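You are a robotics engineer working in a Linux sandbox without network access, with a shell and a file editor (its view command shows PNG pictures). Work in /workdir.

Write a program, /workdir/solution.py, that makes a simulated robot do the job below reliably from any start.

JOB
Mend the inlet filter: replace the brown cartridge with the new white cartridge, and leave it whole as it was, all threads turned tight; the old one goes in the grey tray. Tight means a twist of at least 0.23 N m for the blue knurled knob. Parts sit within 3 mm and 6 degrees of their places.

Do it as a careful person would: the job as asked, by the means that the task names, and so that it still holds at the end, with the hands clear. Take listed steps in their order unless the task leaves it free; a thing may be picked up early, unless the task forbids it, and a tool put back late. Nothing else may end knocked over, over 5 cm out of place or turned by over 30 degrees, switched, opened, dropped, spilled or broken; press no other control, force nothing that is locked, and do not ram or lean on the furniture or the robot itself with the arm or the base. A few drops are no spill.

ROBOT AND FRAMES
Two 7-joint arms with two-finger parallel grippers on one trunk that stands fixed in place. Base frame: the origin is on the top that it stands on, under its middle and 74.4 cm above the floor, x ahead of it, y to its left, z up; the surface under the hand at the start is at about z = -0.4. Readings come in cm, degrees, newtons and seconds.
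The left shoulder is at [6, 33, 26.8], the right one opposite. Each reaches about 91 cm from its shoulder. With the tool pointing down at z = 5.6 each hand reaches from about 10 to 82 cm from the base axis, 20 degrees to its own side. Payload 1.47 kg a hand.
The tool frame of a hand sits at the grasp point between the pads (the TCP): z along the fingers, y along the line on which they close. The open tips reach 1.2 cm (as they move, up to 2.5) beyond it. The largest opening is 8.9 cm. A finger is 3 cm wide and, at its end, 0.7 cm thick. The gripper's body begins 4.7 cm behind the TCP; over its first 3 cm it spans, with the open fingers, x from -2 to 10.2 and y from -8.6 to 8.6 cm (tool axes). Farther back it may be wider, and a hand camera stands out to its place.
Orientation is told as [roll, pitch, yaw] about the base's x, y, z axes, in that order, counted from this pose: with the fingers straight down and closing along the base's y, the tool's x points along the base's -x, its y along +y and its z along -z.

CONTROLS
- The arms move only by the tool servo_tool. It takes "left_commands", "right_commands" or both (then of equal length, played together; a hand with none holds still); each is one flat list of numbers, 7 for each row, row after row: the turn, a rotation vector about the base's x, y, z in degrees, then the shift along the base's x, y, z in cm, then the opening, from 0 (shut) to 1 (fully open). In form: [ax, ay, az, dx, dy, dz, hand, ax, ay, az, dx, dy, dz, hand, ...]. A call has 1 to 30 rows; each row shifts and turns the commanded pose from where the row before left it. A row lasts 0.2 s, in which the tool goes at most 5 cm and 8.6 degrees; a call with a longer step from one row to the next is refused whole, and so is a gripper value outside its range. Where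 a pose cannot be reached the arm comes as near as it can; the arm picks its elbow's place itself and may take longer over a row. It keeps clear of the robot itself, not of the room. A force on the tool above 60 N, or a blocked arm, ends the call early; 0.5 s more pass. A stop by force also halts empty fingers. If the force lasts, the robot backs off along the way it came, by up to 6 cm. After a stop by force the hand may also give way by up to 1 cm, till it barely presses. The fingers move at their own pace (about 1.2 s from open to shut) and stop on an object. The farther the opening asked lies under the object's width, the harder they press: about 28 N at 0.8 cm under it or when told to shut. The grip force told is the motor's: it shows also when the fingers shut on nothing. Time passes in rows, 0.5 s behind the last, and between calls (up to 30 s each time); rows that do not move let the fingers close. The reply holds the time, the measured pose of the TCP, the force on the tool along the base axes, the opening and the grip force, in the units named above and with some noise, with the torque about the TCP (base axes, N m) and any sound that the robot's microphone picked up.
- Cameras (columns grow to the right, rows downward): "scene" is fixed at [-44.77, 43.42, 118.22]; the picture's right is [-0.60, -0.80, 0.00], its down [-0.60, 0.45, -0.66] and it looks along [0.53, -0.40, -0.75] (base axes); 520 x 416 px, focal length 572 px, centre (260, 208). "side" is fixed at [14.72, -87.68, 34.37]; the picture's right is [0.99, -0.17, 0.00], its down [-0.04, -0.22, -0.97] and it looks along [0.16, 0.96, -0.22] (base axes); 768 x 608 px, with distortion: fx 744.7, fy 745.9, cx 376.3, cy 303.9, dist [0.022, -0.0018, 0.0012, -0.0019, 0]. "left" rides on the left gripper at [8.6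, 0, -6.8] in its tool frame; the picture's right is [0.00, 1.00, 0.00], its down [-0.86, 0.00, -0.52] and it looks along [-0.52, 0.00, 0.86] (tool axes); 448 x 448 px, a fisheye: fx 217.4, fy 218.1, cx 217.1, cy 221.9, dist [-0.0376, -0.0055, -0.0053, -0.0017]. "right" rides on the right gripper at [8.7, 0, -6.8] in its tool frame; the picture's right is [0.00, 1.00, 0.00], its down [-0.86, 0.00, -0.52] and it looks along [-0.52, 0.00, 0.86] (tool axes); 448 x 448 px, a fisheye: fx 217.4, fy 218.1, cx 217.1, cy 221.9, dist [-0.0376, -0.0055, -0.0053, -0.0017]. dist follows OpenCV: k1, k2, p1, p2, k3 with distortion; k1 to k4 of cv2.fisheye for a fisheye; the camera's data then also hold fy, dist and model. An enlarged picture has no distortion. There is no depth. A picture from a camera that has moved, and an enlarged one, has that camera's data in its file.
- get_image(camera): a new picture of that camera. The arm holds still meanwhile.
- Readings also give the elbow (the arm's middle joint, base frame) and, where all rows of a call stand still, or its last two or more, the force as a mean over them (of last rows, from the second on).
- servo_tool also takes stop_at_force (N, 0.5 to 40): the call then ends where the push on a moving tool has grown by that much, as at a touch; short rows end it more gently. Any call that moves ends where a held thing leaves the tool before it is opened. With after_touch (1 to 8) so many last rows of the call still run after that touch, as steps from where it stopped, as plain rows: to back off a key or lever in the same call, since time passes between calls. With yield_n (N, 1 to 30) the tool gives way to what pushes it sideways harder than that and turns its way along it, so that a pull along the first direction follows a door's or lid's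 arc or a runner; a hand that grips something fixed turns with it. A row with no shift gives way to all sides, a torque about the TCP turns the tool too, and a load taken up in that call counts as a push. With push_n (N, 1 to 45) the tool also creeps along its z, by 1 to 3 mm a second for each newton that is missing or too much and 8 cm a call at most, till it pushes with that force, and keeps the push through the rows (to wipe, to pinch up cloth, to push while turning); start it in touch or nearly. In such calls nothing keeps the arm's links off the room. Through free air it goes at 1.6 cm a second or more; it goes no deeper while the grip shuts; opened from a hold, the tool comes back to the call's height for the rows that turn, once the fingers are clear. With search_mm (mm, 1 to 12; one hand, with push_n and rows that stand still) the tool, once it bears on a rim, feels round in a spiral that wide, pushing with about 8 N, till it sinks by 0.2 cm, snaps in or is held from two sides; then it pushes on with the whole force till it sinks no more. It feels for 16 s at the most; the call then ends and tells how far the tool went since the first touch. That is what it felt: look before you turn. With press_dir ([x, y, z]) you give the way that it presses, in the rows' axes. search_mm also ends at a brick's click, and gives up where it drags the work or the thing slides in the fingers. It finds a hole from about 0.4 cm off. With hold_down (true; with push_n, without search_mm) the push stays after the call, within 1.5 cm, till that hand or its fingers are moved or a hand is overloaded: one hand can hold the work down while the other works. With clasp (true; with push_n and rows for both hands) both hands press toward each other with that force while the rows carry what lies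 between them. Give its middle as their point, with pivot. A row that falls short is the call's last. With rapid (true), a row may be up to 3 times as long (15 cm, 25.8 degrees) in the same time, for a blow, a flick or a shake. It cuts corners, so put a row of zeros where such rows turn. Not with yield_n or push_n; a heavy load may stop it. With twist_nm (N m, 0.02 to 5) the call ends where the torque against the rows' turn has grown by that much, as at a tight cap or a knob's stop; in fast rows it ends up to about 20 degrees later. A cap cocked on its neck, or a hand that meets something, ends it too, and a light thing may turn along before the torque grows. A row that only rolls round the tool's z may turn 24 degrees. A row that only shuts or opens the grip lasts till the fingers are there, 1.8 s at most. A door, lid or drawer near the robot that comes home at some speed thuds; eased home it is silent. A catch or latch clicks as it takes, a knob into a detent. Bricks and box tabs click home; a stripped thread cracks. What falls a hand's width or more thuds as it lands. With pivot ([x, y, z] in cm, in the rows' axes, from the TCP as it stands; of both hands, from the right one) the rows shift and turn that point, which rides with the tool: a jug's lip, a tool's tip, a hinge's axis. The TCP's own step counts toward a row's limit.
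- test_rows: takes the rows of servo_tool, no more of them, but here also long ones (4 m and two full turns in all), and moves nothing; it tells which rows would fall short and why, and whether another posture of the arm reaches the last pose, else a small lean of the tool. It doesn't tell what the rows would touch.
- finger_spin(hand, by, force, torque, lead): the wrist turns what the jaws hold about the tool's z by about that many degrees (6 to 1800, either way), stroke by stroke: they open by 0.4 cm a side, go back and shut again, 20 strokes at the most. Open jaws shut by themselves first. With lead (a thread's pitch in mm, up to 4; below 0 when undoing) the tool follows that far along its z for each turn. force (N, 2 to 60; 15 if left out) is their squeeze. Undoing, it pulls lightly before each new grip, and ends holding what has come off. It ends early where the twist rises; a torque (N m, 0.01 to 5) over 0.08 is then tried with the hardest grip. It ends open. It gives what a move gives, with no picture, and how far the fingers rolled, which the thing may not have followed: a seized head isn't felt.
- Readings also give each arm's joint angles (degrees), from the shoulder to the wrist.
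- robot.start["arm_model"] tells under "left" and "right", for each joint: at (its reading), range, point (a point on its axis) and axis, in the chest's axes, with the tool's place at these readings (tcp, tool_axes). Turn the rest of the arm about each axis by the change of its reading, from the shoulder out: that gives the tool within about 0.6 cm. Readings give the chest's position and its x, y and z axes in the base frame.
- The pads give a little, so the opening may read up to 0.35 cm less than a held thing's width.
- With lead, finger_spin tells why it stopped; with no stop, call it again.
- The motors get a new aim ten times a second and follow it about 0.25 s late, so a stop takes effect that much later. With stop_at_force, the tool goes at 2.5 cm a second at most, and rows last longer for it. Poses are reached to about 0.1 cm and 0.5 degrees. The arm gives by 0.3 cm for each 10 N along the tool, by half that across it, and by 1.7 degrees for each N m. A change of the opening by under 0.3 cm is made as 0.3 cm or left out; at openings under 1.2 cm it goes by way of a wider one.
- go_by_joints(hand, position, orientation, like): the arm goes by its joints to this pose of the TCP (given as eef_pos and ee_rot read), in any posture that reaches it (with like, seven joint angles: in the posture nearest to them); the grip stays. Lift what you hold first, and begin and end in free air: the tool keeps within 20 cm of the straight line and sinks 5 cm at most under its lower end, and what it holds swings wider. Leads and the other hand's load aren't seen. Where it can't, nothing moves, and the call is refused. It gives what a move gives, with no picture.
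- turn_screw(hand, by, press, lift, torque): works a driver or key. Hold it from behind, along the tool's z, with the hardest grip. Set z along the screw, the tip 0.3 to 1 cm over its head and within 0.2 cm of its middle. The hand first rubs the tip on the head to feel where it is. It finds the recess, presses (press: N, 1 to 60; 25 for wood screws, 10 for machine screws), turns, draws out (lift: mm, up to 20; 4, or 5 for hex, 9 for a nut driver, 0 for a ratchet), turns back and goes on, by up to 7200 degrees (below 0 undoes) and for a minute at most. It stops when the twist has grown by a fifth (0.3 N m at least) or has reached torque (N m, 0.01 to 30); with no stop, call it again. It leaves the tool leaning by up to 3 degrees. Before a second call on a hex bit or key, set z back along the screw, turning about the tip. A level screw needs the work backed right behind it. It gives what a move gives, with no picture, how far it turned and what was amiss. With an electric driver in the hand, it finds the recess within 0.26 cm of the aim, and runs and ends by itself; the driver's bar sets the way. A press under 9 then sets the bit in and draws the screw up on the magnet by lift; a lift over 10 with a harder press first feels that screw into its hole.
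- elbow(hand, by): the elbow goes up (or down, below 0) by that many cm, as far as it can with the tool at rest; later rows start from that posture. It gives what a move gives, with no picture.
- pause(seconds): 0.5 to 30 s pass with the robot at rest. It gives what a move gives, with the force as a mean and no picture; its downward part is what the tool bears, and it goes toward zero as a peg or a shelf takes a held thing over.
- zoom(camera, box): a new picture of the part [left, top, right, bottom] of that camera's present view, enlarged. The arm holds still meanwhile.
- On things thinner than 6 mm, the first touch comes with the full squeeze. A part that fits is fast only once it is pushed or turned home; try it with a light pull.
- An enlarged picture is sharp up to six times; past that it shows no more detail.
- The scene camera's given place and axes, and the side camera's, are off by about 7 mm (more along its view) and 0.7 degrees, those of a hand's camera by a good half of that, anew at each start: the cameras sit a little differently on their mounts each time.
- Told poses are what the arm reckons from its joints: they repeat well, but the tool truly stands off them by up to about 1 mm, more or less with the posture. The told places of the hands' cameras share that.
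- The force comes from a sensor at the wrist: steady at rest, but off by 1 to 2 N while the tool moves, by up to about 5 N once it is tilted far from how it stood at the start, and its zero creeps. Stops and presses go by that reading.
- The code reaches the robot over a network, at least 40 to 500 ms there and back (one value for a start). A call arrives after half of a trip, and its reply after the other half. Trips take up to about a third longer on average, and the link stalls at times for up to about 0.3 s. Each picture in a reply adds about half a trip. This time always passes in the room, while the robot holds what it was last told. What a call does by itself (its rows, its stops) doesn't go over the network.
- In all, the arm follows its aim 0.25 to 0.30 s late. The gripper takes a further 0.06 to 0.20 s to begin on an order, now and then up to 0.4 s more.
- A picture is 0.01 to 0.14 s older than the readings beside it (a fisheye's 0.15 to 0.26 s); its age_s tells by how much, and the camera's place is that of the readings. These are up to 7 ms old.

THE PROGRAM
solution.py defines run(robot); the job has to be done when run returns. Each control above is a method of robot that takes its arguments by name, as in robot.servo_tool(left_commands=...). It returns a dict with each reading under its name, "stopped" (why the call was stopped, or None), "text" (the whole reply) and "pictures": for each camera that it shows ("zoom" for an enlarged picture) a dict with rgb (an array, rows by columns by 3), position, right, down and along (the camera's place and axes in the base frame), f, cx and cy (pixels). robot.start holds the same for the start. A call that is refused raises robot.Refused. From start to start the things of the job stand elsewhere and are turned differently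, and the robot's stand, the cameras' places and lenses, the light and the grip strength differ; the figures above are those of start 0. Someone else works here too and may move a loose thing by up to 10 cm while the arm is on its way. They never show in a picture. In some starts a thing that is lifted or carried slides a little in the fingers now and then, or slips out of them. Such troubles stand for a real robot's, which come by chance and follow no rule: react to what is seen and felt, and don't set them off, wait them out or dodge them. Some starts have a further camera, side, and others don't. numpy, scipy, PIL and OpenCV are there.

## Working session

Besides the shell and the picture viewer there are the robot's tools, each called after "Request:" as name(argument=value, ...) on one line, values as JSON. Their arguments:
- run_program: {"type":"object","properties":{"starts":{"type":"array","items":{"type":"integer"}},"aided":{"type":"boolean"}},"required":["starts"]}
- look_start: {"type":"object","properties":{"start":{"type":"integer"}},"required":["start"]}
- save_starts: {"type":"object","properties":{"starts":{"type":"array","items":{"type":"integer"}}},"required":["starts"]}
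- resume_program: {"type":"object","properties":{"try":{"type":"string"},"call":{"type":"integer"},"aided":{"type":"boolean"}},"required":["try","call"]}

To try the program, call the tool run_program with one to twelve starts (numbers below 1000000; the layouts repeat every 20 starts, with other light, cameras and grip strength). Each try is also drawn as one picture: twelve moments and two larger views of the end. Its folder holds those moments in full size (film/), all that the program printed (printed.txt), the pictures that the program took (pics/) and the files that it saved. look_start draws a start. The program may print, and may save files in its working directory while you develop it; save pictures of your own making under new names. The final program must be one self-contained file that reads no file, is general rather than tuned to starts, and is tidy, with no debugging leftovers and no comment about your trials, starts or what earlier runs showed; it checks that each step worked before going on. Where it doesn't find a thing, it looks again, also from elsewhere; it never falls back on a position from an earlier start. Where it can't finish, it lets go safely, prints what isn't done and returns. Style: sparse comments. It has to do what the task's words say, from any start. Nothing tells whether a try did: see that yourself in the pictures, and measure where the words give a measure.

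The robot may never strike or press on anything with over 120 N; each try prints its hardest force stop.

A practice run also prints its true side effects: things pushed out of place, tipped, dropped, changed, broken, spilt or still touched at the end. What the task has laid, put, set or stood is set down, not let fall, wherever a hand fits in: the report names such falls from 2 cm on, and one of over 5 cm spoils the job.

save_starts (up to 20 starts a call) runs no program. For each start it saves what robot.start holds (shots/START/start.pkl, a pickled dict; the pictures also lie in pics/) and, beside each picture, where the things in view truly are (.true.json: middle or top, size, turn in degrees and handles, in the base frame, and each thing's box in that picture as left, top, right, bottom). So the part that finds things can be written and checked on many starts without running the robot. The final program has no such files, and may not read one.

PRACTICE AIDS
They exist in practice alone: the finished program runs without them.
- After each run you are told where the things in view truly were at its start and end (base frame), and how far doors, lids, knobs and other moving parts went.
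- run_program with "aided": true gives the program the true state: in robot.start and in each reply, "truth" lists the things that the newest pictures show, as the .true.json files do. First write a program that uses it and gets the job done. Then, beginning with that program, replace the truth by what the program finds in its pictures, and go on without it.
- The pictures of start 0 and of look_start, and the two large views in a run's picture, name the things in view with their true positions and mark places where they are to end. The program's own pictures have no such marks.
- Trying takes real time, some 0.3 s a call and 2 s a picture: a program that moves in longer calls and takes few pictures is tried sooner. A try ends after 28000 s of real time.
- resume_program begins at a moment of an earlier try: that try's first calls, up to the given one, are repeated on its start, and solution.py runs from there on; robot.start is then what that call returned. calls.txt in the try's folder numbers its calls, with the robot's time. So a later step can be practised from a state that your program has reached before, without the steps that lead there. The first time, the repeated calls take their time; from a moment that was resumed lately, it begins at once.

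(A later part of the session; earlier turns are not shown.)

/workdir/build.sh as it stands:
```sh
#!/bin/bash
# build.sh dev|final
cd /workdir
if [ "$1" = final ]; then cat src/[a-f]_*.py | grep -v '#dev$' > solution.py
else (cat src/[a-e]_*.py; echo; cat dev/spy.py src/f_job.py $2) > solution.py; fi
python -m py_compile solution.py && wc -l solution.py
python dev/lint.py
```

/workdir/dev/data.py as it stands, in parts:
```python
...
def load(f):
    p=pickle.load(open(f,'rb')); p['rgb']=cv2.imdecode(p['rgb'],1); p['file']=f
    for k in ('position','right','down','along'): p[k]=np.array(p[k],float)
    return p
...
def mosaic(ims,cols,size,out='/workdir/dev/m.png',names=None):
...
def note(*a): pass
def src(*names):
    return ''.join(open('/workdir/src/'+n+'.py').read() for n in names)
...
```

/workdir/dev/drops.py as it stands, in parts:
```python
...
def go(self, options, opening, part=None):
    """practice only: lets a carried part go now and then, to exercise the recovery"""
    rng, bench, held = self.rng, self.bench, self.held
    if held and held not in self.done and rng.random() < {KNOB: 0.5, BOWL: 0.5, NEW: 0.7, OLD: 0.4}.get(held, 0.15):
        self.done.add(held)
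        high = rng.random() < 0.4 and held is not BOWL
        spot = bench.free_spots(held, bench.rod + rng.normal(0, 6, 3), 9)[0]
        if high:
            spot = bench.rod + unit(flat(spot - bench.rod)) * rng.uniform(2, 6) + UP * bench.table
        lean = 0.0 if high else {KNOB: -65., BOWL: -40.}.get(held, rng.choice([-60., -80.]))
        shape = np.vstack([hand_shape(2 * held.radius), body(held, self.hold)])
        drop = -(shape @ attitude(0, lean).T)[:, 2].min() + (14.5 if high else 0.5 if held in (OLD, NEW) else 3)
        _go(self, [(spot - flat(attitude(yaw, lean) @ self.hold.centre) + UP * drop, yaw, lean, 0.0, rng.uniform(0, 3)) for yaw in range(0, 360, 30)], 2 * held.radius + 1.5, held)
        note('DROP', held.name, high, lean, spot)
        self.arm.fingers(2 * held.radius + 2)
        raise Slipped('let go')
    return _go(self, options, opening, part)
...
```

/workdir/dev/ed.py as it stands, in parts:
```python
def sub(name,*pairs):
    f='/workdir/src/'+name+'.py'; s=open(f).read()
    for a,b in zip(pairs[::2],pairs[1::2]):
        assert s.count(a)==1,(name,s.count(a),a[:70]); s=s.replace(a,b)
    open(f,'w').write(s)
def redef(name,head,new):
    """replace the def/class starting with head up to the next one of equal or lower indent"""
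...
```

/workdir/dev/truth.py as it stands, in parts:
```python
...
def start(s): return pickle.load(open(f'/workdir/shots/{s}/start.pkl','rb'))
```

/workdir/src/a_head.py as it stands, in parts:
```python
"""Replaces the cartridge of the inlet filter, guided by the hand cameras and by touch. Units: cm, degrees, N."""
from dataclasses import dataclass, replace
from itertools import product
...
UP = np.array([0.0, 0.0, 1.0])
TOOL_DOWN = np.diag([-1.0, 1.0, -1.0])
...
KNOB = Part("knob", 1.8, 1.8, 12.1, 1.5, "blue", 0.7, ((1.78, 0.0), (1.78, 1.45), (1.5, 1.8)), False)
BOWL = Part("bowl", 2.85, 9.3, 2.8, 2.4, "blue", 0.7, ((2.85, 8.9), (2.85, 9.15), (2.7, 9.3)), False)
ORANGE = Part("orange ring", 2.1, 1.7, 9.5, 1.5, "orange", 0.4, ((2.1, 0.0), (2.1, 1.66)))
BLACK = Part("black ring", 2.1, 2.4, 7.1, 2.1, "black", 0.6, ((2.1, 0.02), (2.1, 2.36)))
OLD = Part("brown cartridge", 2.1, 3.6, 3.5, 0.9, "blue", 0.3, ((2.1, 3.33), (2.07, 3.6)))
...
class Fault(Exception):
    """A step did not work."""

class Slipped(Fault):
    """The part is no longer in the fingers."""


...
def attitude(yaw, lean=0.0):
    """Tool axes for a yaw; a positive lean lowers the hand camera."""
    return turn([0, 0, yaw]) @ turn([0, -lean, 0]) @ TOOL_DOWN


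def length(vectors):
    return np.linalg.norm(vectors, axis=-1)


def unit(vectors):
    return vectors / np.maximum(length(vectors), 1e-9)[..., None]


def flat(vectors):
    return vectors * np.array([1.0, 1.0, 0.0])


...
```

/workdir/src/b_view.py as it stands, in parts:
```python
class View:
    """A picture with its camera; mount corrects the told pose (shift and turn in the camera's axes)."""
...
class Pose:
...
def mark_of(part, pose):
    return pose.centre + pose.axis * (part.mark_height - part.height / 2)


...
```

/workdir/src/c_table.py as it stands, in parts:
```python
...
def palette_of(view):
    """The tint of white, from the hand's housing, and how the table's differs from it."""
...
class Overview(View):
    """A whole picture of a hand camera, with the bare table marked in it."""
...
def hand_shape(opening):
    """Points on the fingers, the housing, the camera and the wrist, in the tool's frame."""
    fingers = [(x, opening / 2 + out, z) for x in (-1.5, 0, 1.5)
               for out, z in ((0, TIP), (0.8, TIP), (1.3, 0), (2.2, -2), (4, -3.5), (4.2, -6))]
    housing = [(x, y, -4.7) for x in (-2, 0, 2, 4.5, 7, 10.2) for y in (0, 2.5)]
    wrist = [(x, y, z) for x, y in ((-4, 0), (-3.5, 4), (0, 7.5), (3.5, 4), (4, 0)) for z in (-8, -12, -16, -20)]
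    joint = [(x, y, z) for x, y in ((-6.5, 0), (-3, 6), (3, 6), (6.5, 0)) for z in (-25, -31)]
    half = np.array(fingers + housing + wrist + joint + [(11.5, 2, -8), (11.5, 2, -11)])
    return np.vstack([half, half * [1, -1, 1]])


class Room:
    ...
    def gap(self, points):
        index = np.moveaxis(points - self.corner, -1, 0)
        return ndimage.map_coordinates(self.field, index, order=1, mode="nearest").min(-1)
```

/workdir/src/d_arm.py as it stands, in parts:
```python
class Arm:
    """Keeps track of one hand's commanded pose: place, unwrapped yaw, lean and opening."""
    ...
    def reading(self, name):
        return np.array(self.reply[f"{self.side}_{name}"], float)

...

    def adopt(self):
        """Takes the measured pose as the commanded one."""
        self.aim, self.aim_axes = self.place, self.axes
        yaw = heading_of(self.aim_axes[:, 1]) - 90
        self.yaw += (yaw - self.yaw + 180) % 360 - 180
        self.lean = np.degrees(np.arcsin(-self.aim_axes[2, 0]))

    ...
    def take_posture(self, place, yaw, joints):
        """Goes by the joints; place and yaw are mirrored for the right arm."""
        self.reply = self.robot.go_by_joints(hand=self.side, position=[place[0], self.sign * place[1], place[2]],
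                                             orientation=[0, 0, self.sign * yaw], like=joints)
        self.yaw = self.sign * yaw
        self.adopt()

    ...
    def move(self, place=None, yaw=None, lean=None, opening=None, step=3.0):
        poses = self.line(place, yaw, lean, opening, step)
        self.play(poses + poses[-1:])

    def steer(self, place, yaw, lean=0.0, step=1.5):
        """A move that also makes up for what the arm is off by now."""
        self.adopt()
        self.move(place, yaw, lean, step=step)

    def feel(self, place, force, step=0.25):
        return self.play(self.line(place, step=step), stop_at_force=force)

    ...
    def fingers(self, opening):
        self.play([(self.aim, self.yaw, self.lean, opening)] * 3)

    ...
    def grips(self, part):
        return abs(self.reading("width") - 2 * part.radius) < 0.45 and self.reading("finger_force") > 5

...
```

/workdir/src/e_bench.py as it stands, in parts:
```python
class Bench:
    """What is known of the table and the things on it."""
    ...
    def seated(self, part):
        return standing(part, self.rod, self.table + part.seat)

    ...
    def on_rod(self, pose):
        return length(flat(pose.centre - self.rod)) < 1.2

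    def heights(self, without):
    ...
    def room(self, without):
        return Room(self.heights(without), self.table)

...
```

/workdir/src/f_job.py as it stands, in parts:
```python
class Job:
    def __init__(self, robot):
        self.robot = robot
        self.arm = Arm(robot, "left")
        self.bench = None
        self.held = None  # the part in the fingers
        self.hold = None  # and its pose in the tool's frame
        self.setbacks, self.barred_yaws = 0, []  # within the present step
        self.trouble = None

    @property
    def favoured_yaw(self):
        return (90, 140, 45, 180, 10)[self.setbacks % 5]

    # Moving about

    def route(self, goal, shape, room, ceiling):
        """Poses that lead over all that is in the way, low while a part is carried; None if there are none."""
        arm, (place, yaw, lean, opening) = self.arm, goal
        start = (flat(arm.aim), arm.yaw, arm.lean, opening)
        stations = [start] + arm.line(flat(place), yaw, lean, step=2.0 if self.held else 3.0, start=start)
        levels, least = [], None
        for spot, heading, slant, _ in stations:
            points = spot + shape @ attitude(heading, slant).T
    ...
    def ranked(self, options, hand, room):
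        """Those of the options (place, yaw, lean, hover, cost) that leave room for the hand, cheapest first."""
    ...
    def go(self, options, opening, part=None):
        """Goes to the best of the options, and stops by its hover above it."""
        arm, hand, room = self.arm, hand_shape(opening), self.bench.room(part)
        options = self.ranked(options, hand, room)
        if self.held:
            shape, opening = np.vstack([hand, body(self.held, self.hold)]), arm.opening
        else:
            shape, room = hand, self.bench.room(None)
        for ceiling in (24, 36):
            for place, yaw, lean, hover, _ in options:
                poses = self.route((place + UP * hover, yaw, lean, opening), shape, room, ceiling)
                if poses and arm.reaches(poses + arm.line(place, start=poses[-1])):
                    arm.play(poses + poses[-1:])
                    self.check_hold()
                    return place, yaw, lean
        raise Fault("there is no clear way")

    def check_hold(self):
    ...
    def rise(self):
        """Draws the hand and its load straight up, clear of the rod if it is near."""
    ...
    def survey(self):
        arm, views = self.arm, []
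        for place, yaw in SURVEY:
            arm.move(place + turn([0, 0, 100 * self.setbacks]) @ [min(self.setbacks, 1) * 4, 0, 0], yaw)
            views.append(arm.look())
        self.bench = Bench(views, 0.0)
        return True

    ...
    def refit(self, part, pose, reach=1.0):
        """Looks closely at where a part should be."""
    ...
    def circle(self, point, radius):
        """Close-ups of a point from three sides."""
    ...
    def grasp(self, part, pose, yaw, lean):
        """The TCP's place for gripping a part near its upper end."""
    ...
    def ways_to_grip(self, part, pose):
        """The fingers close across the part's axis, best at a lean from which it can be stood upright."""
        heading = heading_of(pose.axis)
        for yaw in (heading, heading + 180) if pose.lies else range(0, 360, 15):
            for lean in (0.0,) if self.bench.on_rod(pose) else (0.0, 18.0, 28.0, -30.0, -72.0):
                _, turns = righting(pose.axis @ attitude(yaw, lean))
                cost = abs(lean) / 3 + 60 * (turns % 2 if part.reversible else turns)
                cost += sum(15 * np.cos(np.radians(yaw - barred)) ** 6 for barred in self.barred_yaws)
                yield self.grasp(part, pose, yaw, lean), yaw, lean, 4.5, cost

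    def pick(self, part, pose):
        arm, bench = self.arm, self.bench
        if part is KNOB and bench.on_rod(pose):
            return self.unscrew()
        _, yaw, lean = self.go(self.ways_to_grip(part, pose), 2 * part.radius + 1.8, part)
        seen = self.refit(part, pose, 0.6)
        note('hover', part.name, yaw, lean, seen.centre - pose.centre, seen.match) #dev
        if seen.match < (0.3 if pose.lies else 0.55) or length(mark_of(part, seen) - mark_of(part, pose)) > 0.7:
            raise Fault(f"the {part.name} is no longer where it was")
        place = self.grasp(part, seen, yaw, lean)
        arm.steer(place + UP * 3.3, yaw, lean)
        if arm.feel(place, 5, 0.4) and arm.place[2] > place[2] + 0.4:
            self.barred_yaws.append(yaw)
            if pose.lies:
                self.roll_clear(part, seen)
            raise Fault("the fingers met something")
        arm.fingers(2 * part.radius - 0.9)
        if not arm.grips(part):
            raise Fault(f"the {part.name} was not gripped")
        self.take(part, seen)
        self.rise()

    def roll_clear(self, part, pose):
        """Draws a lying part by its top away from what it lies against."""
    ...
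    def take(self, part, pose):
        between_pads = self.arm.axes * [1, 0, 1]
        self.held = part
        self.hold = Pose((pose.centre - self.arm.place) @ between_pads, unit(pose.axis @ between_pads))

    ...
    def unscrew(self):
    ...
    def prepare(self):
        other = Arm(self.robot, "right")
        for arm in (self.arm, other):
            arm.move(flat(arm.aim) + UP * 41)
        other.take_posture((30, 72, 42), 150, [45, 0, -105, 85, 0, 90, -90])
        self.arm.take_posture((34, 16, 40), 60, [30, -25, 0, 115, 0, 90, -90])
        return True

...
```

View /workdir/runs/027_start219/film/08_387s.png

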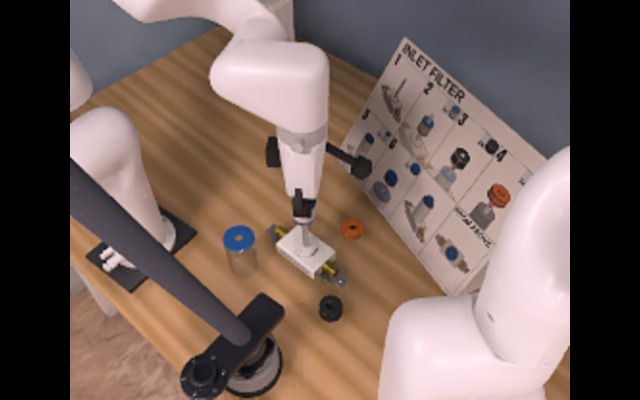

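```bash
cd /workdir/dev && cat > t_hand.py <<'E'
from data import *
exec(src('a_head','b_view','c_table'))
ims=[]
for st in range(20):
    s=pickle.load(open(f'/workdir/shots/{st}/start.pkl','rb'))
    if 'side' not in s['pictures']: continue
    p=s['pictures']['side']
    R=np.array([p['right'],p['down'],p['along']],float)
    for side in ('right','left'):
        tcp=np.array(s[side+'_eef_pos']); pts=tcp+hand_shape(8.9)@TOOL_DOWN.T
        c=(pts-np.array(p['position']))@R.T; px=c[:,:2]/c[:,2:]*p['f']+[p['cx'],p['cy']]
        if px[:,1].min()<-80 or px[:,0].min()<20 or px[:,0].max()>740: continue
        x0,y0=np.maximum(px.min(0)-40,0).astype(int); x1,y1=(px.max(0)+40).astype(int)
        im=cv2.resize(np.array(p['rgb'],np.uint8)[y0:y1,x0:x1],None,fx=2,fy=2)
        for q in px: cv2.circle(im,tuple(((q-[x0,y0])*2).astype(int).tolist()),3,(0,255,0),-1)
        ims.append(im); print(st,side,np.round(p['along'],2))
mosaic(ims[:6],3,420)
E
python t_hand.py
```

```text
2 right [ 0.83  0.41 -0.37]
2 left [ 0.83  0.41 -0.37]
4 right [-0.17  0.92 -0.34]
4 left [-0.17  0.92 -0.34]
5 right [ 0.74  0.62 -0.27]
5 left [ 0.74  0.62 -0.27]
12 right [ 0.21  0.16 -0.96]
```

View /workdir/dev/m.png

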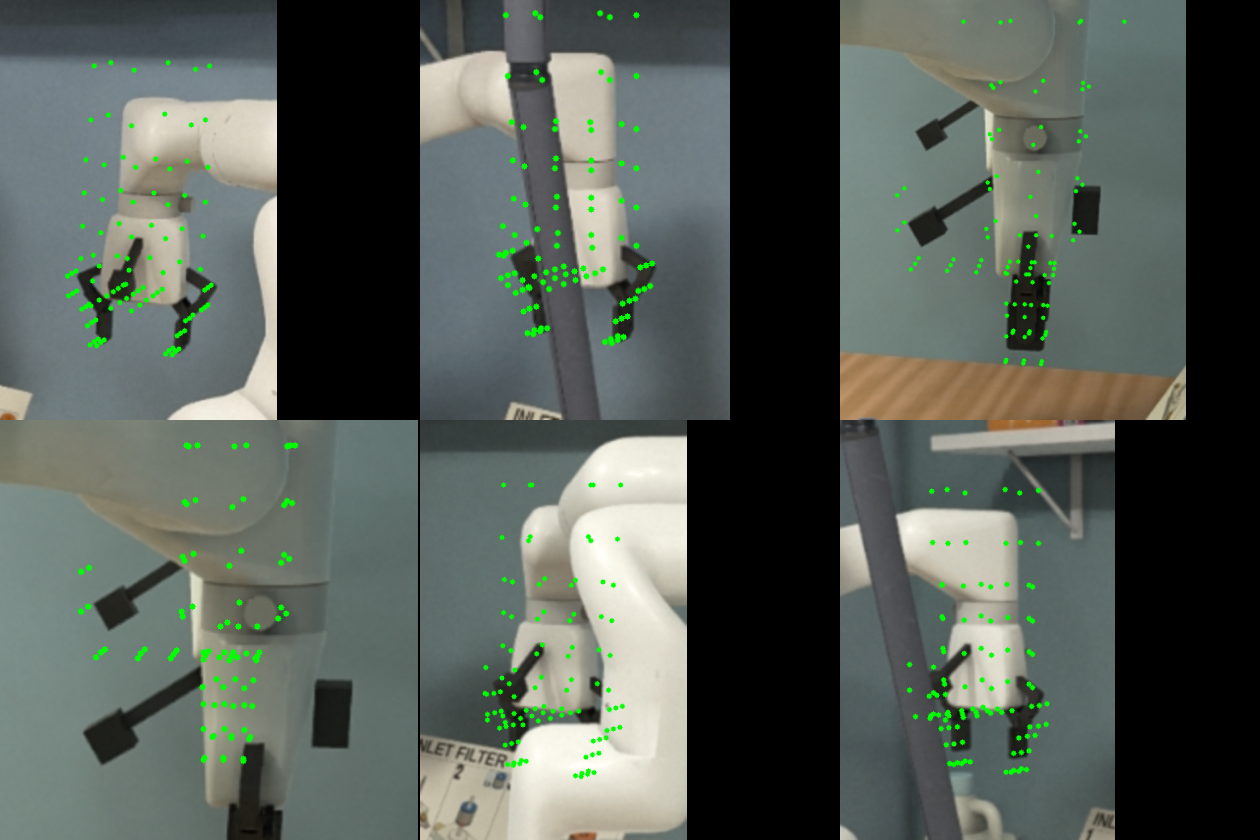

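```bash
cd /workdir/dev && cat > t_job.py <<'E'
from data import *
import re,sys
exec(src('a_head','b_view','c_table','d_arm','e_bench','f_job'))
np.set_printoptions(precision=2,suppress=True,linewidth=200)
def calib(d):
    l=[l for l in open(d+'/notes.log') if ' gauge ' in l][-1]
    a=re.findall(r'\[([^\]]*)\]',l); return np.array(a[0].split(),float),float(l.split(']')[1].split()[0]),np.array(a[1].split(),float)
def job_of(d):
    d='/workdir/runs/'+d; rod,table,mount=calib(d)
    fs=sorted(glob.glob(d+'/p*_left.pkl'))
    pal=palette_of(View(load(fs[0]),np.zeros(6)))
    b=Bench([Overview(load(f),mount,pal) for f in fs[1:5]],table); b.rod=rod
    b.poses.update({p:b.seated(p) for p in (KNOB,BOWL,ORANGE,BLACK,OLD)})
    j=Job.__new__(Job); j.bench=b; j.arm=Arm.__new__(Arm); j.arm.sign=1; j.held=None; j.setbacks=0; j.barred_yaws=[]
    return j
def show(h,x0,x1,y0,y1):
    for x in range(x1,x0,-1): print('%3d '%x+''.join('.' if v==0 else '#' if v>=27 else chr(96+int(np.ceil(v))) for v in h[x+10,y0+55:y1+55][::-1]))
if __name__=='__main__':
    j=job_of('027_start202'); b=j.bench
    pose=Pose(np.array([26.5,21.6,2.25]),unit(np.array([3.75,2,0])))
    print(pickle.load(open('/workdir/runs/027_start202/p136_zoom.pkl','rb'))['truth']['leaflet'])
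    b.poses[BOWL]=pose
    show(b.heights(None),8,45,0,45)
    hand=hand_shape(7.5); room=b.room(BOWL)
    for place,yaw,lean,hover,cost in j.ways_to_grip(BOWL,pose):
        pts=place+hand@attitude(yaw,lean).T+UP*hover
        g=room.gap(pts[:,None]); print(round(yaw),lean,round(g.min(),1),hand[g.argmin()],cost)
E
python t_job.py
```

```text
{'name': 'leaflet', 'centre': [41.0, 24.6, 12.8], 'size': [42.0, 19.3, 26.5], 'yaw': -106.0, 'tilt': 0, 'foot_top_z': [-0.5, 26.1]}
 45 sstuvwxyz###################zzzyyyxxxwbb.....
 44 tuvwxyz########################zzzyyyxdccb...
 43 vwx####################################edd...
 42 ln#####################################fff...
 41 klno##############################zzz##hhd...
 40 iklmoq###########################xxxyyzjia...
 39 hjklnoqr#########################wwwwxxqh....
 38 ghiklnoqr#######################uuuvvwwoe....
 37 eghiklnoqrt#####################ttttuuvlb....
 36 ...hjklnoqrtu##################rrrsssttj.....
 35 ......klnoqrtuw################qqqqrrrsg.....
 34 ..........oqrtuwx#############ooooppqqmd.....
 33 .............rtuwx############nnnnooopja.....
 32 ................duuvww#######llllmmmnnf......
 31 ....................effefhhjjjjkkkllmmd......
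 30 ..................bfffffddeffgiijjjkkkb......
 29 ..................effeffe..bcdeghhijji.......
 28 ..................defffdfd....bcdefghf.......
 27 ...................dfefffe........bcdc.......
 26 ....................effffed..................
 25 ....................dfefffed.................
 24 .....................effffed.................
 23 .....................efffffe.................
 22 ......................eff....................
 21 ......................eb.....................
 20 .............................................
 19 .............................................
 18 .........................ccccllcccc..........
 17 ......................bcccccnnnncccaaacb.....
 16 ....................abccccclnnnncccccccb.....
 15 ....................bcccccclnnnnlccaaaaa.....
 14 ......aaaa...aaaa...bbccccccnnnnccc..........
 13 .....aaaaaaaaaaaaa....aabccccllcccc..........
 12 .....aaaaaaaaaaaaa.......cccccccbb...........
 11 .....aaaaaaaaaaaaa.......a...................
 10 .....aaaaaaaaaaaaa...........................
  9 .....aaaaaaaaaaaaa...........................
28 0.0 -0.5 [-4.  0. -8.] 60.0
28 18.0 -0.5 [-1.5  -7.75 -3.5 ] 66.0
28 28.0 -0.5 [-1.5  -3.75  2.4 ] 129.33333333333334
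28 -30.0 -0.5 [-2.   0.  -4.7] 70.0
28 -72.0 -0.5 [ -3.5   4.  -12. ] 24.0
208 0.0 -0.5 [ 0.    5.95 -2.  ] 60.0
208 18.0 -0.5 [-1.5   5.95 -2.  ] 66.0
208 28.0 -0.5 [ 7.   2.5 -4.7] 9.333333333333334
208 -30.0 -0.5 [0.   4.55 2.4 ] 70.0
208 -72.0 -0.5 [0.   4.55 2.4 ] 144.0
```

```bash
cd /workdir && python - <<'E'
import glob,pickle,numpy as np
for d in sorted(glob.glob('runs/02[0-7]_start*')):
    J=[];lean=0
    for f in sorted(glob.glob(d+'/p[0-9]*_*.pkl')):
        r=pickle.load(open(f,'rb')).get('read')
        if not r: continue
        lean=max(lean,abs(r['left_ee_rot'][1]))
        if abs(r['left_ee_rot'][1])<5: J.append(r['left_joint angles'])
    if not J: continue
    J=np.array(J)[:,[0,2,4,5]]
    if d[5:8] in('020','022','025','026','027'): print(d[5:],int(lean),J.min(0).astype(int),J.max(0).astype(int))
E
```

```text
020_start4 0 [38 19 14 52] [40 22 16 53]
022_start1 0 [ 21 -11  -6  82] [44 14  3 91]
022_start12 0 [ 21 -11  -6  82] [44 15  3 91]
022_start13 0 [ 20 -10  -6  82] [43 15  4 91]
022_start2 0 [ 20 -10  -6  82] [44 15  4 91]
022_start3 0 [ 21 -11  -6  82] [44 14  3 91]
022_start4 0 [ 21 -10  -6  82] [44 15  3 91]
022_start6 0 [ 20 -10  -6  82] [44 15  4 91]
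022_start9 0 [ 21 -11  -6  82] [44 15  4 91]
025_start10 18 [  5 -11  -6  59] [49 39 26 91]
025_start11 18 [  2 -11  -6  60] [48 41 33 91]
025_start14 18 [  7 -10  -6  54] [49 39 22 91]
025_start18 18 [  3 -11  -6  60] [48 41 32 91]
025_start5 18 [ -2 -11  -6  65] [45 34 29 91]
025_start7 18 [  1 -10  -6  69] [51 37 35 91]
026_start10 62 [  5 -89 -65  35] [162  39  26  91]
026_start11 72 [ -97 -120 -164  -95] [153 120  33  91]
026_start5 62 [-67 -28 -24  31] [93 47 40 91]
026_start7 18 [  1 -36 -36  30] [55 37 35 91]
027_start200 62 [ -41 -127  -88  -79] [169 116 160 118]
027_start201 61 [   8 -111  -69   36] [172  46  34 112]
027_start202 18 [  4 -60 -54  33] [126  55  40 117]
027_start206 62 [ -94  -10 -146  -82] [ 56 134  30  91]
027_start214 61 [  9 -20 -33  32] [65 54 21 91]
027_start215 62 [-32 -87 -83  33] [162 113  30 119]
027_start218 61 [-100  -26  -44   35] [ 49 158  48  91]
027_start219 18 [   7 -115  -27   30] [161  43  63  91]
```

```bash
cd /workdir/dev && cat ed.py && python - <<'E'
from ed import *
sub('a_head','from dataclasses','from contextlib import suppress\nfrom dataclasses')
sub('c_table','[(11.5, 2, -8), (11.5, 2, -11)]','list(product((-5.8, 11.5), [2], (-8, -11.5)))')
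sub('d_arm','''    def adopt(self):''','''    @property
    def twisted(self):
        joints = self.reading("joint angles")
        return abs(self.lean) < 5 and (joints[5] < 0 or abs(joints[2]) > 75)

    def adopt(self):''')
sub('f_job','self.arm = Arm(robot, "left")','self.arm, self.idle_arm = Arm(robot, "left"), Arm(robot, "right")',
'''        other = Arm(self.robot, "right")
        for arm in (self.arm, other):
            arm.move(flat(arm.aim) + UP * 41)
        other.take_posture((30, 72, 42), 150, [45, 0, -105, 85, 0, 90, -90])
        self.arm.take_posture((34, 16, 40), 60, [30, -25, 0, 115, 0, 90, -90])
''','''        self.idle_arm.move(flat(self.idle_arm.aim) + [0, -5 * min(self.setbacks, 1), 41 + 2 * (self.setbacks % 3)])
        self.idle_arm.take_posture((30, 72, 42), 150, [45, 0, -105, 85, 0, 90, -90])
''',
'''        arm, views = self.arm, []
''','''        arm, views = self.arm, []
        self.untwist()
''',
'''        options = self.ranked(options, hand, room)
        if self.held:
''','''        options = self.ranked(options, hand, room)
        if arm.twisted and not self.held:
            self.untwist()
        if self.held:
''',
'''        raise Fault("there is no clear way")
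''','''        self.untwist()
        raise Fault("there is no clear way")

    def untwist(self):
        """Goes straight up and, where it can, into a posture that leaves the wrist its full range."""
        arm = self.arm
        with suppress(Fault):
            arm.move(flat(arm.aim) + UP * 41)
        if arm.place[2] > 34:
            with suppress(self.robot.Refused):
                arm.take_posture((34, 16, 40), 60, [30, -25, 0, 115, 0, 90, -90])
''',
'-30.0, -72.0','-30.0, -70.0',
'''                yield self.grasp(part, pose, yaw, lean), yaw, lean, 4.5, cost
''','''                for back in (0, 3, 6) if part is BOWL and pose.lies else (0,):
                    yield self.grasp(part, pose, yaw, lean) - back * pose.axis, yaw, lean, 4.5, cost + 5 * back
''',
'''        _, yaw, lean = self.go(self.ways_to_grip''','''        place, yaw, lean = self.go(self.ways_to_grip''',
'''        place = self.grasp(part, seen, yaw, lean)
''','''        place = place + self.grasp(part, seen, yaw, lean) - self.grasp(part, pose, yaw, lean)
''')
E
python t_job.py | tail -30 | awk '$3>0'; cd ..; ./build.sh dev dev/drops.py
```

```text
def sub(name,*pairs):
    f='/workdir/src/'+name+'.py'; s=open(f).read()
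    for a,b in zip(pairs[::2],pairs[1::2]):
        assert s.count(a)==1,(name,s.count(a),a[:70]); s=s.replace(a,b)
    open(f,'w').write(s)
def redef(name,head,new):
    """replace the def/class starting with head up to the next one of equal or lower indent"""
    import re
    f='/workdir/src/'+name+'.py'; s=open(f).read(); assert s.count(head)==1,(head,s.count(head))
    i=s.index(head); i0=s.rfind('\n',0,i)+1; ind=i-i0
    m=re.compile(r'\n\n+ {0,%d}[^ \n]'%ind).search(s,i)
    j=m.start()+1 if m else len(s)
    open(f,'w').write(s[:i0]+new.lstrip('\n')+s[j:])
1333 solution.py
```

```bash
cd /workdir/dev && python - <<'E'
from ed import *
sub('a_head','''class Slipped(Fault):
    """The part is no longer in the fingers."""
''','''class Blocked(Fault):
    """The hand cannot get to where it should."""
''')
sub('d_arm','raise Slipped(','raise Fault(')
sub('f_job','raise Slipped(','raise Fault(','raise Fault("there is no clear way")','raise Blocked("there is no clear way")')
redef('f_job','def pick(self','''
    def straddle(self, part, pose):
        """Brings the open fingers round a part; gives its pose as last seen."""
        arm = self.arm
        place, yaw, lean = self.go(self.ways_to_grip(part, pose), 2 * part.radius + 1.8, part)
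        seen = self.refit(part, pose, 0.6)
        note('hover', part.name, yaw, lean, seen.centre - pose.centre, seen.match) #dev
        if seen.match < (0.3 if pose.lies else 0.55) or length(mark_of(part, seen) - mark_of(part, pose)) > 0.7:
            raise Fault(f"the {part.name} is no longer where it was")
        place = place + self.grasp(part, seen, yaw, lean) - self.grasp(part, pose, yaw, lean)
        arm.steer(place + UP * 3.3, yaw, lean)
        if arm.feel(place, 5, 0.4) and arm.place[2] > place[2] + 0.4:
            self.barred_yaws.append(yaw)
            raise Blocked("the fingers met something")
        return seen

    def pick(self, part, pose):
        if part is KNOB and self.bench.on_rod(pose):
            return self.unscrew()
        try:
            seen = self.straddle(part, pose)
        except Blocked:
            if pose.lies:
                self.roll_clear(part, pose)
            raise
        self.arm.fingers(2 * part.radius - 0.9)
        if not self.arm.grips(part):
            raise Fault(f"the {part.name} was not gripped")
        self.take(part, seen)
        self.rise()
''')
E
sed -i 's/Slipped/Fault/' drops.py; grep -n Slipped ../src/*.py; cd ..; ./build.sh dev dev/drops.py
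```

```text
1341 solution.py
```

Request:
run_program(starts=[200,202,206,219], aided=true)

```text
start 200: the program ran to its end; ended at 709 s after 501 calls; force stops 0; side effects: none; picture: runs/028_start200/film.png
truly, at the start (base frame, cm): white cartridge middle [13.1, -2.1, 1.4], turned -14.0 degrees; black carbon ring middle [20.9, 8.9, 7.9], turned -83.0 degrees; orange softener ring middle [20.9, 8.9, 9.9], turned -83.0 degrees; clear filter bowl middle [20.9, 8.9, 7.0], turned -83.0 degrees; blue knurled knob middle [20.9, 8.9, 12.6], turned 143.0 degrees; brown cartridge middle [20.9, 8.9, 4.9], turned -83.0 degrees; scrap top [26.7, -22.6, 0.0], turned -83.0 degrees; leaflet middle [55.5, 21.9, 12.8], turned -76.0 degrees; grey tray middle [26.7, -22.6, 1.1], turned -83.0 degrees
truly, at the end (base frame, cm): white cartridge middle [34.0, -9.0, 1.4], turned -150.0 degrees; black carbon ring middle [24.0, 23.1, 0.8], turned -54.0 degrees; orange softener ring middle [26.0, -4.9, 0.4], turned -38.0 degrees; clear filter bowl middle [31.1, 14.0, 4.2], turned -83.0 degrees; blue knurled knob middle [33.8, -0.1, 0.5], turned -137.0 degrees; brown cartridge middle [27.0, -23.0, 1.8], turned -83.0 degrees; scrap top [26.7, -22.6, 0.0], turned -83.0 degrees; grey tray middle [26.7, -22.6, 1.1], turned -83.0 degrees; leaflet middle [55.5, 21.9, 12.8], turned -76.0 degrees
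Stopped, as too many attempts came to nothing. Not done: put on the white cartridge; put on the black ring; put on the orange ring; put on the bowl; screw the knob tight; have the brown cartridge in the tray.

start 202: the program ran to its end; ended at 310 s after 198 calls; force stops 0; side effects: none; picture: runs/028_start202/film.png
truly, at the start (base frame, cm): white cartridge middle [13.5, -2.9, 1.3], turned 114.0 degrees; black carbon ring middle [15.5, 14.6, 7.8], turned -87.0 degrees; orange softener ring middle [15.5, 14.6, 9.9], turned -87.0 degrees; clear filter bowl middle [15.5, 14.6, 7.0], turned -87.0 degrees; blue knurled knob middle [15.5, 14.6, 12.8], turned -149.0 degrees; brown cartridge middle [15.5, 14.6, 4.8], turned -87.0 degrees; scrap top [19.4, -17.3, -0.1], turned -87.0 degrees; leaflet middle [41.0, 24.6, 12.8], turned -106.0 degrees; grey tray middle [19.4, -17.3, 1.0], turned -87.0 degrees
truly, at the end (base frame, cm): white cartridge middle [13.5, -2.9, 1.3], turned 114.0 degrees; black carbon ring middle [15.5, 14.6, 7.8], turned -87.0 degrees; orange softener ring middle [15.5, 14.6, 9.9], turned -87.0 degrees; clear filter bowl middle [28.2, 22.2, 2.4], turned -15.0 degrees; blue knurled knob middle [22.0, 0.9, 0.4], turned -71.0 degrees; brown cartridge middle [15.5, 14.6, 4.8], turned -87.0 degrees; scrap top [19.4, -17.3, -0.1], turned -87.0 degrees; leaflet middle [41.0, 24.6, 12.8], turned -106.0 degrees; grey tray middle [19.4, -17.3, 1.0], turned -87.0 degrees
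Stopped, as there is no clear way. Not done: take off the bowl; take off the orange ring; take off the black ring; take out the brown cartridge; put on the white cartridge; put on the black ring; put on the orange ring; put on the bowl; screw the knob tight; have the brown cartridge in the tray.

start 206: the program ran to its end; ended at 1077 s after 685 calls; force stops 0; side effects: none; picture: runs/028_start206/film.png
truly, at the start (base frame, cm): white cartridge middle [11.1, 16.8, 1.7], turned -143.0 degrees; black carbon ring middle [23.8, 12.1, 8.2], turned -89.0 degrees; orange softener ring middle [23.8, 12.1, 10.2], turned -89.0 degrees; clear filter bowl middle [23.8, 12.1, 7.3], turned -89.0 degrees; blue knurled knob middle [23.8, 12.1, 12.9], turned -89.0 degrees; brown cartridge middle [23.8, 12.1, 5.2], turned -89.0 degrees; scrap top [26.3, -19.9, 0.3], turned -89.0 degrees; leaflet middle [53.9, 8.9, 13.1], turned -75.0 degrees; grey tray middle [26.3, -19.9, 1.4], turned -89.0 degrees
truly, at the end (base frame, cm): 
The knob took a twist of 0.49 N m, 0.63 at the peak.
Done.

start 219: the program ran to its end; ended at 772 s after 454 calls; force stops 0; side effects: none; picture: runs/028_start219/film.png
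truly, at the start (base frame, cm): white cartridge middle [23.4, -8.9, 0.8], turned -163.0 degrees; black carbon ring middle [23.1, 6.0, 7.3], turned -95.0 degrees; orange softener ring middle [23.1, 6.0, 9.4], turned -95.0 degrees; clear filter bowl middle [23.1, 6.0, 6.5], turned -95.0 degrees; blue knurled knob middle [23.1, 6.0, 12.0], turned -95.0 degrees; brown cartridge middle [23.1, 6.0, 4.3], turned -95.0 degrees; scrap top [22.5, -26.0, -0.6], turned -95.0 degrees; leaflet middle [48.1, -6.2, 12.3], turned -114.0 degrees; grey tray middle [22.5, -26.0, 0.5], turned -95.0 degrees
truly, at the end (base frame, cm): white cartridge middle [23.0, 6.0, 4.3], turned 121.0 degrees; black carbon ring middle [23.0, 6.0, 7.3], turned -64.0 degrees; orange softener ring middle [23.1, 6.0, 9.4], turned -140.0 degrees; clear filter bowl middle [23.1, 6.0, 6.5], turned -95.0 degrees; blue knurled knob middle [23.1, 6.0, 12.0], turned -34.0 degrees; brown cartridge middle [23.0, -26.1, 1.2], turned 157.0 degrees; scrap top [22.5, -26.1, -0.6], turned -95.0 degrees; leaflet middle [48.1, -6.2, 12.3], turned -114.0 degrees
The knob took a twist of 0.43 N m, 0.62 at the peak.
Done.
```

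```bash
cd /workdir; grep -n -A22 'DROP white' runs/028_start200/notes.log | cut -c1-140 | grep -v hint| tail -12; tail -8 runs/028_start200/notes.log | cut -c1-150; grep -E '^(47[0-9]|48[0-9]) ' runs/028_start200/calls.log | grep -E 'test_rows|joints' | cut -c1-150; echo; sed -n '/^13[0-9] /,$p' runs/028_start202/calls.log | grep -v zoom | head -14 | cut -c1-190; tail -18 runs/028_start202/notes.log | cut -c1-100 | head -8
```

```text
51-233 hover white cartridge 2.34 28.0 [-0.11 -0.1   0.  ] 1.0
52-243 held white cartridge [ 0.18 -0.09 -0.21] 174.93 0.96 [-0.09 -0.11  1.44] 0.93 ([33.9, -8.9, 6.3], 0) 
53-245 down white cartridge [35.13 -9.3   2.05] -15.0 -61.89 0.1
54-251 sighting white cartridge [33.64 -8.87  1.29] 179.91 1.0 ([33.7, -8.8, 1.4], 0)
55-254 hover white cartridge 135.0 0.0 [0.15 0.11 0.  ] 0.99
56-262 held white cartridge [-0.08 -0.07 -0.01] 178.79 0.93 [-0.46 -0.09  1.79] 0.91 ([34.0, -9.0, 6.3], 0) 
57-264 down white cartridge [34.28 -9.28  3.08] 135.0 0.0 0.02
58-269 sighting white cartridge [33.97 -9.06  1.3 ] 179.6 1.0 ([34.0, -9.0, 1.4], 0)
59-272 hover white cartridge 135.0 0.0 [0.07 0.1  0.  ] 0.93
60-280 held white cartridge [-0.02 -0.06 -0.02] 179.24 0.93 [-0.46 -0.07  1.8 ] 0.93 ([34.0, -9.0, 6.4], 0) 
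61-282 down white cartridge [34.31 -9.31  3.11] 135.0 0.0 0.01
62-287 sighting white cartridge [34.03 -9.13  1.3 ] 179.63 1.0 ([34.1, -9.1, 1.4], 0)
467 sighting white cartridge [33.94 -9.01  1.31] 179.35 1.0 ([34.0, -8.9, 1.4], 0)
470 hover white cartridge 135.0 0.0 [0.13 0.08 0.  ] 1.0
478 held white cartridge [-0.1  -0.1   0.03] 179.06 0.93 [-0.47 -0.12  1.8 ] 0.93 ([34.0, -9.0, 6.4], 0) 
480 down white cartridge [34.3  -9.3   3.11] 135.0 0.0 0.0
485 sighting white cartridge [33.98 -9.06  1.31] 179.35 1.0 ([34.1, -9.0, 1.4], 0)
488 hover white cartridge 135.0 0.0 [0.12 0.11 0.  ] 0.97
496 held white cartridge [-0.08 -0.06  0.06] 179.18 0.93 [-0.41 -0.07  1.8 ] 0.93 ([34.0, -9.0, 6.4], 0) 
498 down white cartridge [34.29 -9.29  3.11] 135.0 0.0 0.0
475 test_rows {'left_commands': 6} every row is in reach
482 test_rows {'left_commands': 13} every row is in reach
486 test_rows {'left_commands': 11} every row is in reach

131 servo_tool 8 t 229.6 [28.1, 22.2, 41.04] [0.1, -0.2, 0.3] F [0.0, 0.5, 0.3] T [-0.07, 0.0, -0.02] w 8.87 0.0 E [-5. 45. 52.] J7 -143.2  
132 go_by_joints left [34, 16, 40] [0, 0, 60] [30, -25, 0, 115, 0, 90, -90] t 231.5 [34.0, 16.01, 40.03] [-0.1, 0.1, 60.0] F [-0.3, 0.4, 0.2] T [-0.07, -0.04, -0.02] w 8.87 0.1 E [-1. 38. 55
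133 servo_tool 2 t 232.6 [33.99, 16.01, 40.96] [-0.1, 0.1, 59.9] F [-0.1, 0.4, 0.5] T [-0.06, -0.01, -0.02] w 8.87 0.1 E [-1. 37. 55.] J7 -89.0  
134 go_by_joints left [34, 16, 40] [0, 0, 60] [30, -25, 0, 115, 0, 90, -90] t 233.4 [33.99, 16.03, 39.98] [-0.1, 0.1, 59.9] F [-0.5, 0.2, 0.8] T [-0.03, -0.06, -0.02] w 8.87 0.0 E [-1. 38. 5
135 pause 0.5 t 234.5 [34.0, 16.02, 40.0] [-0.1, 0.1, 59.9] F [-0.6, 0.4, 0.6] T [-0.05, -0.08, -0.02] w 8.87 0.2 E [-1. 38. 55.] J7 -89.0  
136 servo_tool 3 t 235.7 [34.0, 16.02, 40.0] [-0.1, 0.1, 59.9] F [-0.3, 0.4, 0.6] T [-0.05, -0.04, -0.01] w 8.87 0.1 E [-1. 38. 55.] J7 -89.0  
137 test_rows {'left_commands': 14} every row is in reach
138 servo_tool 13 t 239.0 [28.12, 22.15, 21.36] [0.0, -0.1, 0.1] F [-0.2, 0.3, 0.1] T [-0.05, -0.02, -0.02] w 8.87 0.2 E [-7. 46. 50.] J7 -142.9  
139 get_image {'camera': 'left'} 
141 servo_tool 8 t 241.5 [28.14, 22.07, 41.04] [0.0, -0.1, 0.1] F [-0.1, 0.7, 0.3] T [-0.1, -0.01, -0.03] w 8.87 0.0 E [-5. 45. 52.] J7 -143.5  
142 go_by_joints left [34, 16, 40] [0, 0, 60] [30, -25, 0, 115, 0, 90, -90] t 243.4 [34.04, 15.99, 39.99] [0.1, 0.0, 60.2] F [-0.1, 0.5, 0.3] T [-0.08, -0.01, -0.01] w 8.87 0.0 E [-1. 37. 55
143 servo_tool 2 t 244.5 [33.99, 16.01, 41.03] [0.0, 0.1, 60.1] F [0.1, 0.4, 0.5] T [-0.06, 0.03, -0.02] w 8.87 0.1 E [-1. 37. 55.] J7 -88.9  
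144 go_by_joints left [34, 16, 40] [0, 0, 60] [30, -25, 0, 115, 0, 90, -90] t 245.3 [34.02, 15.98, 40.01] [0.0, 0.1, 60.1] F [-0.5, 0.3, 0.4] T [-0.05, -0.06, -0.01] w 8.87 0.0 E [-1. 37. 55
145 pause 0.5 t 246.4 [34.02, 15.99, 40.0] [0.0, 0.1, 60.1] F [-0.5, 0.6, 0.3] T [-0.09, -0.07, -0.01] w 8.87 0.0 E [-1. 37. 55.] J7 -88.9  
110 sighting bowl [25.55 21.91  4.06] 0.0 0.15 ([28.2, 22.2, 2.4], 90)
111 hint bowl [28.59 21.77  2.68] 80.26 0.59
120 sighting bowl [28.17 22.21  2.26] 90.0 0.9 ([28.2, 22.2, 2.4], 90)
124 FAULT take_off ['bowl'] there is no clear way 
130 sighting bowl [28.16 22.11  2.26] 90.0 0.68 ([28.2, 22.2, 2.4], 90)
134 FAULT take_off ['bowl'] there is no clear way 
140 sighting bowl [28.18 22.1   2.26] 90.0 0.68 ([28.2, 22.2, 2.4], 90)
144 FAULT take_off ['bowl'] there is no clear way 
```

```bash
cd /workdir && sed -n '/^class Pose/,$p' src/b_view.py
```

```text
class Pose:
    centre: np.ndarray
    axis: np.ndarray
    match: float = 0.0  # share of the outline that the pictures bear out

    @property
    def tilt(self):
        return np.degrees(np.arccos(np.clip(self.axis[2], -1, 1)))

    @property
    def lies(self):
        return 10 < self.tilt < 170


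def frame(axis):
    across = unit(np.cross(axis, [0.6, 0.48, 0.64]))
    return np.array([across, np.cross(axis, across), axis]).T


def outline(view, part, centre, axes, count=80):
    """Points on the silhouette of a part's mark in its own frame, their pixels and outward normals."""
    angle = np.linspace(0, 2 * np.pi, 90, endpoint=False)
    cloud = np.vstack([np.c_[r * np.cos(angle), r * np.sin(angle), np.full(90, z - part.height / 2)]
                       for r, z in part.mark])
    if part.reversible and axes[:, 2] @ (view.place - centre) < 0:
        cloud = -cloud
    pixels = view.project(centre + cloud @ axes.T)
    hull = cv2.convexHull(pixels.astype(np.float32), returnPoints=False)[:, 0]
    hull = np.append(hull, hull[0])
    arc = np.r_[0, np.cumsum(length(np.diff(pixels[hull], axis=0)))]
    stations = np.linspace(0, arc[-1], count, endpoint=False)
    points = np.stack([np.interp(stations, arc, column) for column in cloud[hull].T], 1)
    pixels = view.project(centre + points @ axes.T)
    along = unit(np.roll(pixels, -1, 0) - np.roll(pixels, 1, 0))
    return points, pixels, along[:, ::-1] * [1, -1]


def edges(view, part, centre, axes, reach):
    """Pairs the outline with the places near it where the part's hue falls off."""
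    points, pixels, normals = outline(view, part, centre, axes)
    scale = view.f / length(centre + axes @ points.mean(0) - view.place)
    gap, tolerance = max(1.2, 0.05 * scale), max(1.0, 0.06 * scale)
    steps = np.linspace(-1, 1, 61)
    lines = pixels[:, None] + normals[:, None] * steps[:, None] * max(reach * scale, 2 * tolerance)
    hue = view.hues[part.hue]
    fall = np.nan_to_num(sample(hue, lines - gap * normals[:, None]) - sample(hue, lines + gap * normals[:, None]))
    best = np.arange(len(points)), np.argmax(fall * (1 - 0.4 * steps ** 2), 1)
    clear = fall[best] > 0.3 * part.contrast
    return points[clear], lines[best][clear], normals[clear] / tolerance


def fit(views, part, guess, shift=(3, 3, 0), tilt=(0, 0, 0), mount=(0,) * 6, reach=0.8):
    """Lays a part's outline on the pictures; shift, tilt and mount tell how unsure each figure is."""
    spread = np.r_[shift, tilt, mount].astype(float)
    free = np.diag(spread)[:, spread > 0]
    first_axes, first_mount = frame(guess.axis), views[0].mount

    def posed(values):
        change = free @ values
        if any(mount):
            for view in views:
                view.remount(first_mount + change[6:])
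        return guess.centre + change[:3], turn(change[3:6]) @ first_axes

    def misses(values, pairs):
        centre, axes = posed(values)
        return np.concatenate([((view.project(centre + points @ axes.T) - found) * normals).sum(1)
                               for view, (points, found, normals) in zip(views, pairs)])

    def costs(values, pairs, width):
        miss = misses(values, pairs) / width
        return np.r_[np.sign(miss) * np.sqrt(np.log1p(miss ** 2)), values]

    values = np.zeros(free.shape[1])
    for span, width in ((reach, 3.0), (reach / 2, 1.5), (reach / 4, 0.7), (0, 0.5)):
        pairs = [edges(view, part, *posed(values), span) for view in views]
        values = least_squares(costs, values, args=(pairs, width), max_nfev=12).x
    centre, axes = posed(values)
    return Pose(centre, axes[:, 2], np.sum(np.abs(misses(values, pairs)) < 1) / (80 * len(views)))


def best_of(finds):
    return max(finds, key=lambda find: find.match, default=Pose(np.zeros(3), UP))


def standing(part, place, foot):
    return Pose(flat(place) + UP * (foot + part.height / 2), UP)


def rest_height(part, axis):
    return part.radius * length(flat(axis)) + part.height / 2 * abs(axis[2])


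def mark_of(part, pose):
    return pose.centre + pose.axis * (part.mark_height - part.height / 2)


def any_pose(views, part, place, table):
    """Finds a part that the first view shows in the direction of a place, however it lies."""
    guesses = []
    for axis in unit(np.array([index for index in np.ndindex(3, 3, 3) if index != (1, 1, 1)]) - 1.0):
        offset = axis * (part.mark_height - part.height / 2) * (0.5 if part.reversible else 1)
        guesses.append(Pose(views[0].toward(place, table + rest_height(part, axis) + offset[2]) - offset, axis))
    rough = best_of(fit(views, part, guess, (2, 2, 0.7), (25, 25, 25), reach=1.8) for guess in guesses)
    return right_way_round(views, part, fit(views, part, rough, (1, 1, 1), (10, 10, 10)), table)


def right_way_round(views, part, pose, table):
    """An outline fits either way round; the knob's hole and the bowl's greyish wall tell which is true."""
    flipped = Pose(pose.centre if part.reversible else 2 * mark_of(part, pose) - pose.centre, -pose.axis, pose.match)
    if part.reversible:
        return pose if pose.axis[2] > 0 else flipped
    if part is KNOB:
        view = max(views, key=lambda view: abs(unit(view.place - pose.centre) @ pose.axis))
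        facing, averted = (pose, flipped) if (view.place - pose.centre) @ pose.axis > 0 else (flipped, pose)
        across, along = np.mgrid[-0.9:0.9:37j, -0.9:0.9:37j]
        face = np.stack([across, along, np.full_like(along, part.height / 2)], -1) @ frame(facing.axis).T
        patch = sample(view.hues["black"], view.project(pose.centre + face))
        return averted if ndimage.gaussian_laplace(patch, 2.5)[4:-4, 4:-4].std() > 0.008 else facing
    if abs(pose.axis[2]) > 0.7:
        return min(pose, flipped, key=lambda option: abs(option.centre[2] - table - part.height / 2))

    def wall_share(option):
        shares = []
        for view in views:
            _, pixels, normals = outline(view, WALL, option.centre, frame(option.axis))
            gap = normals * 0.4 * view.f / length(option.centre - view.place)
            shares.append(sample(view.hues["blue"], pixels - gap) - sample(view.hues["blue"], pixels + gap) > 0.05)
        return np.mean(shares)

    return max(pose, flipped, key=wall_share)
```

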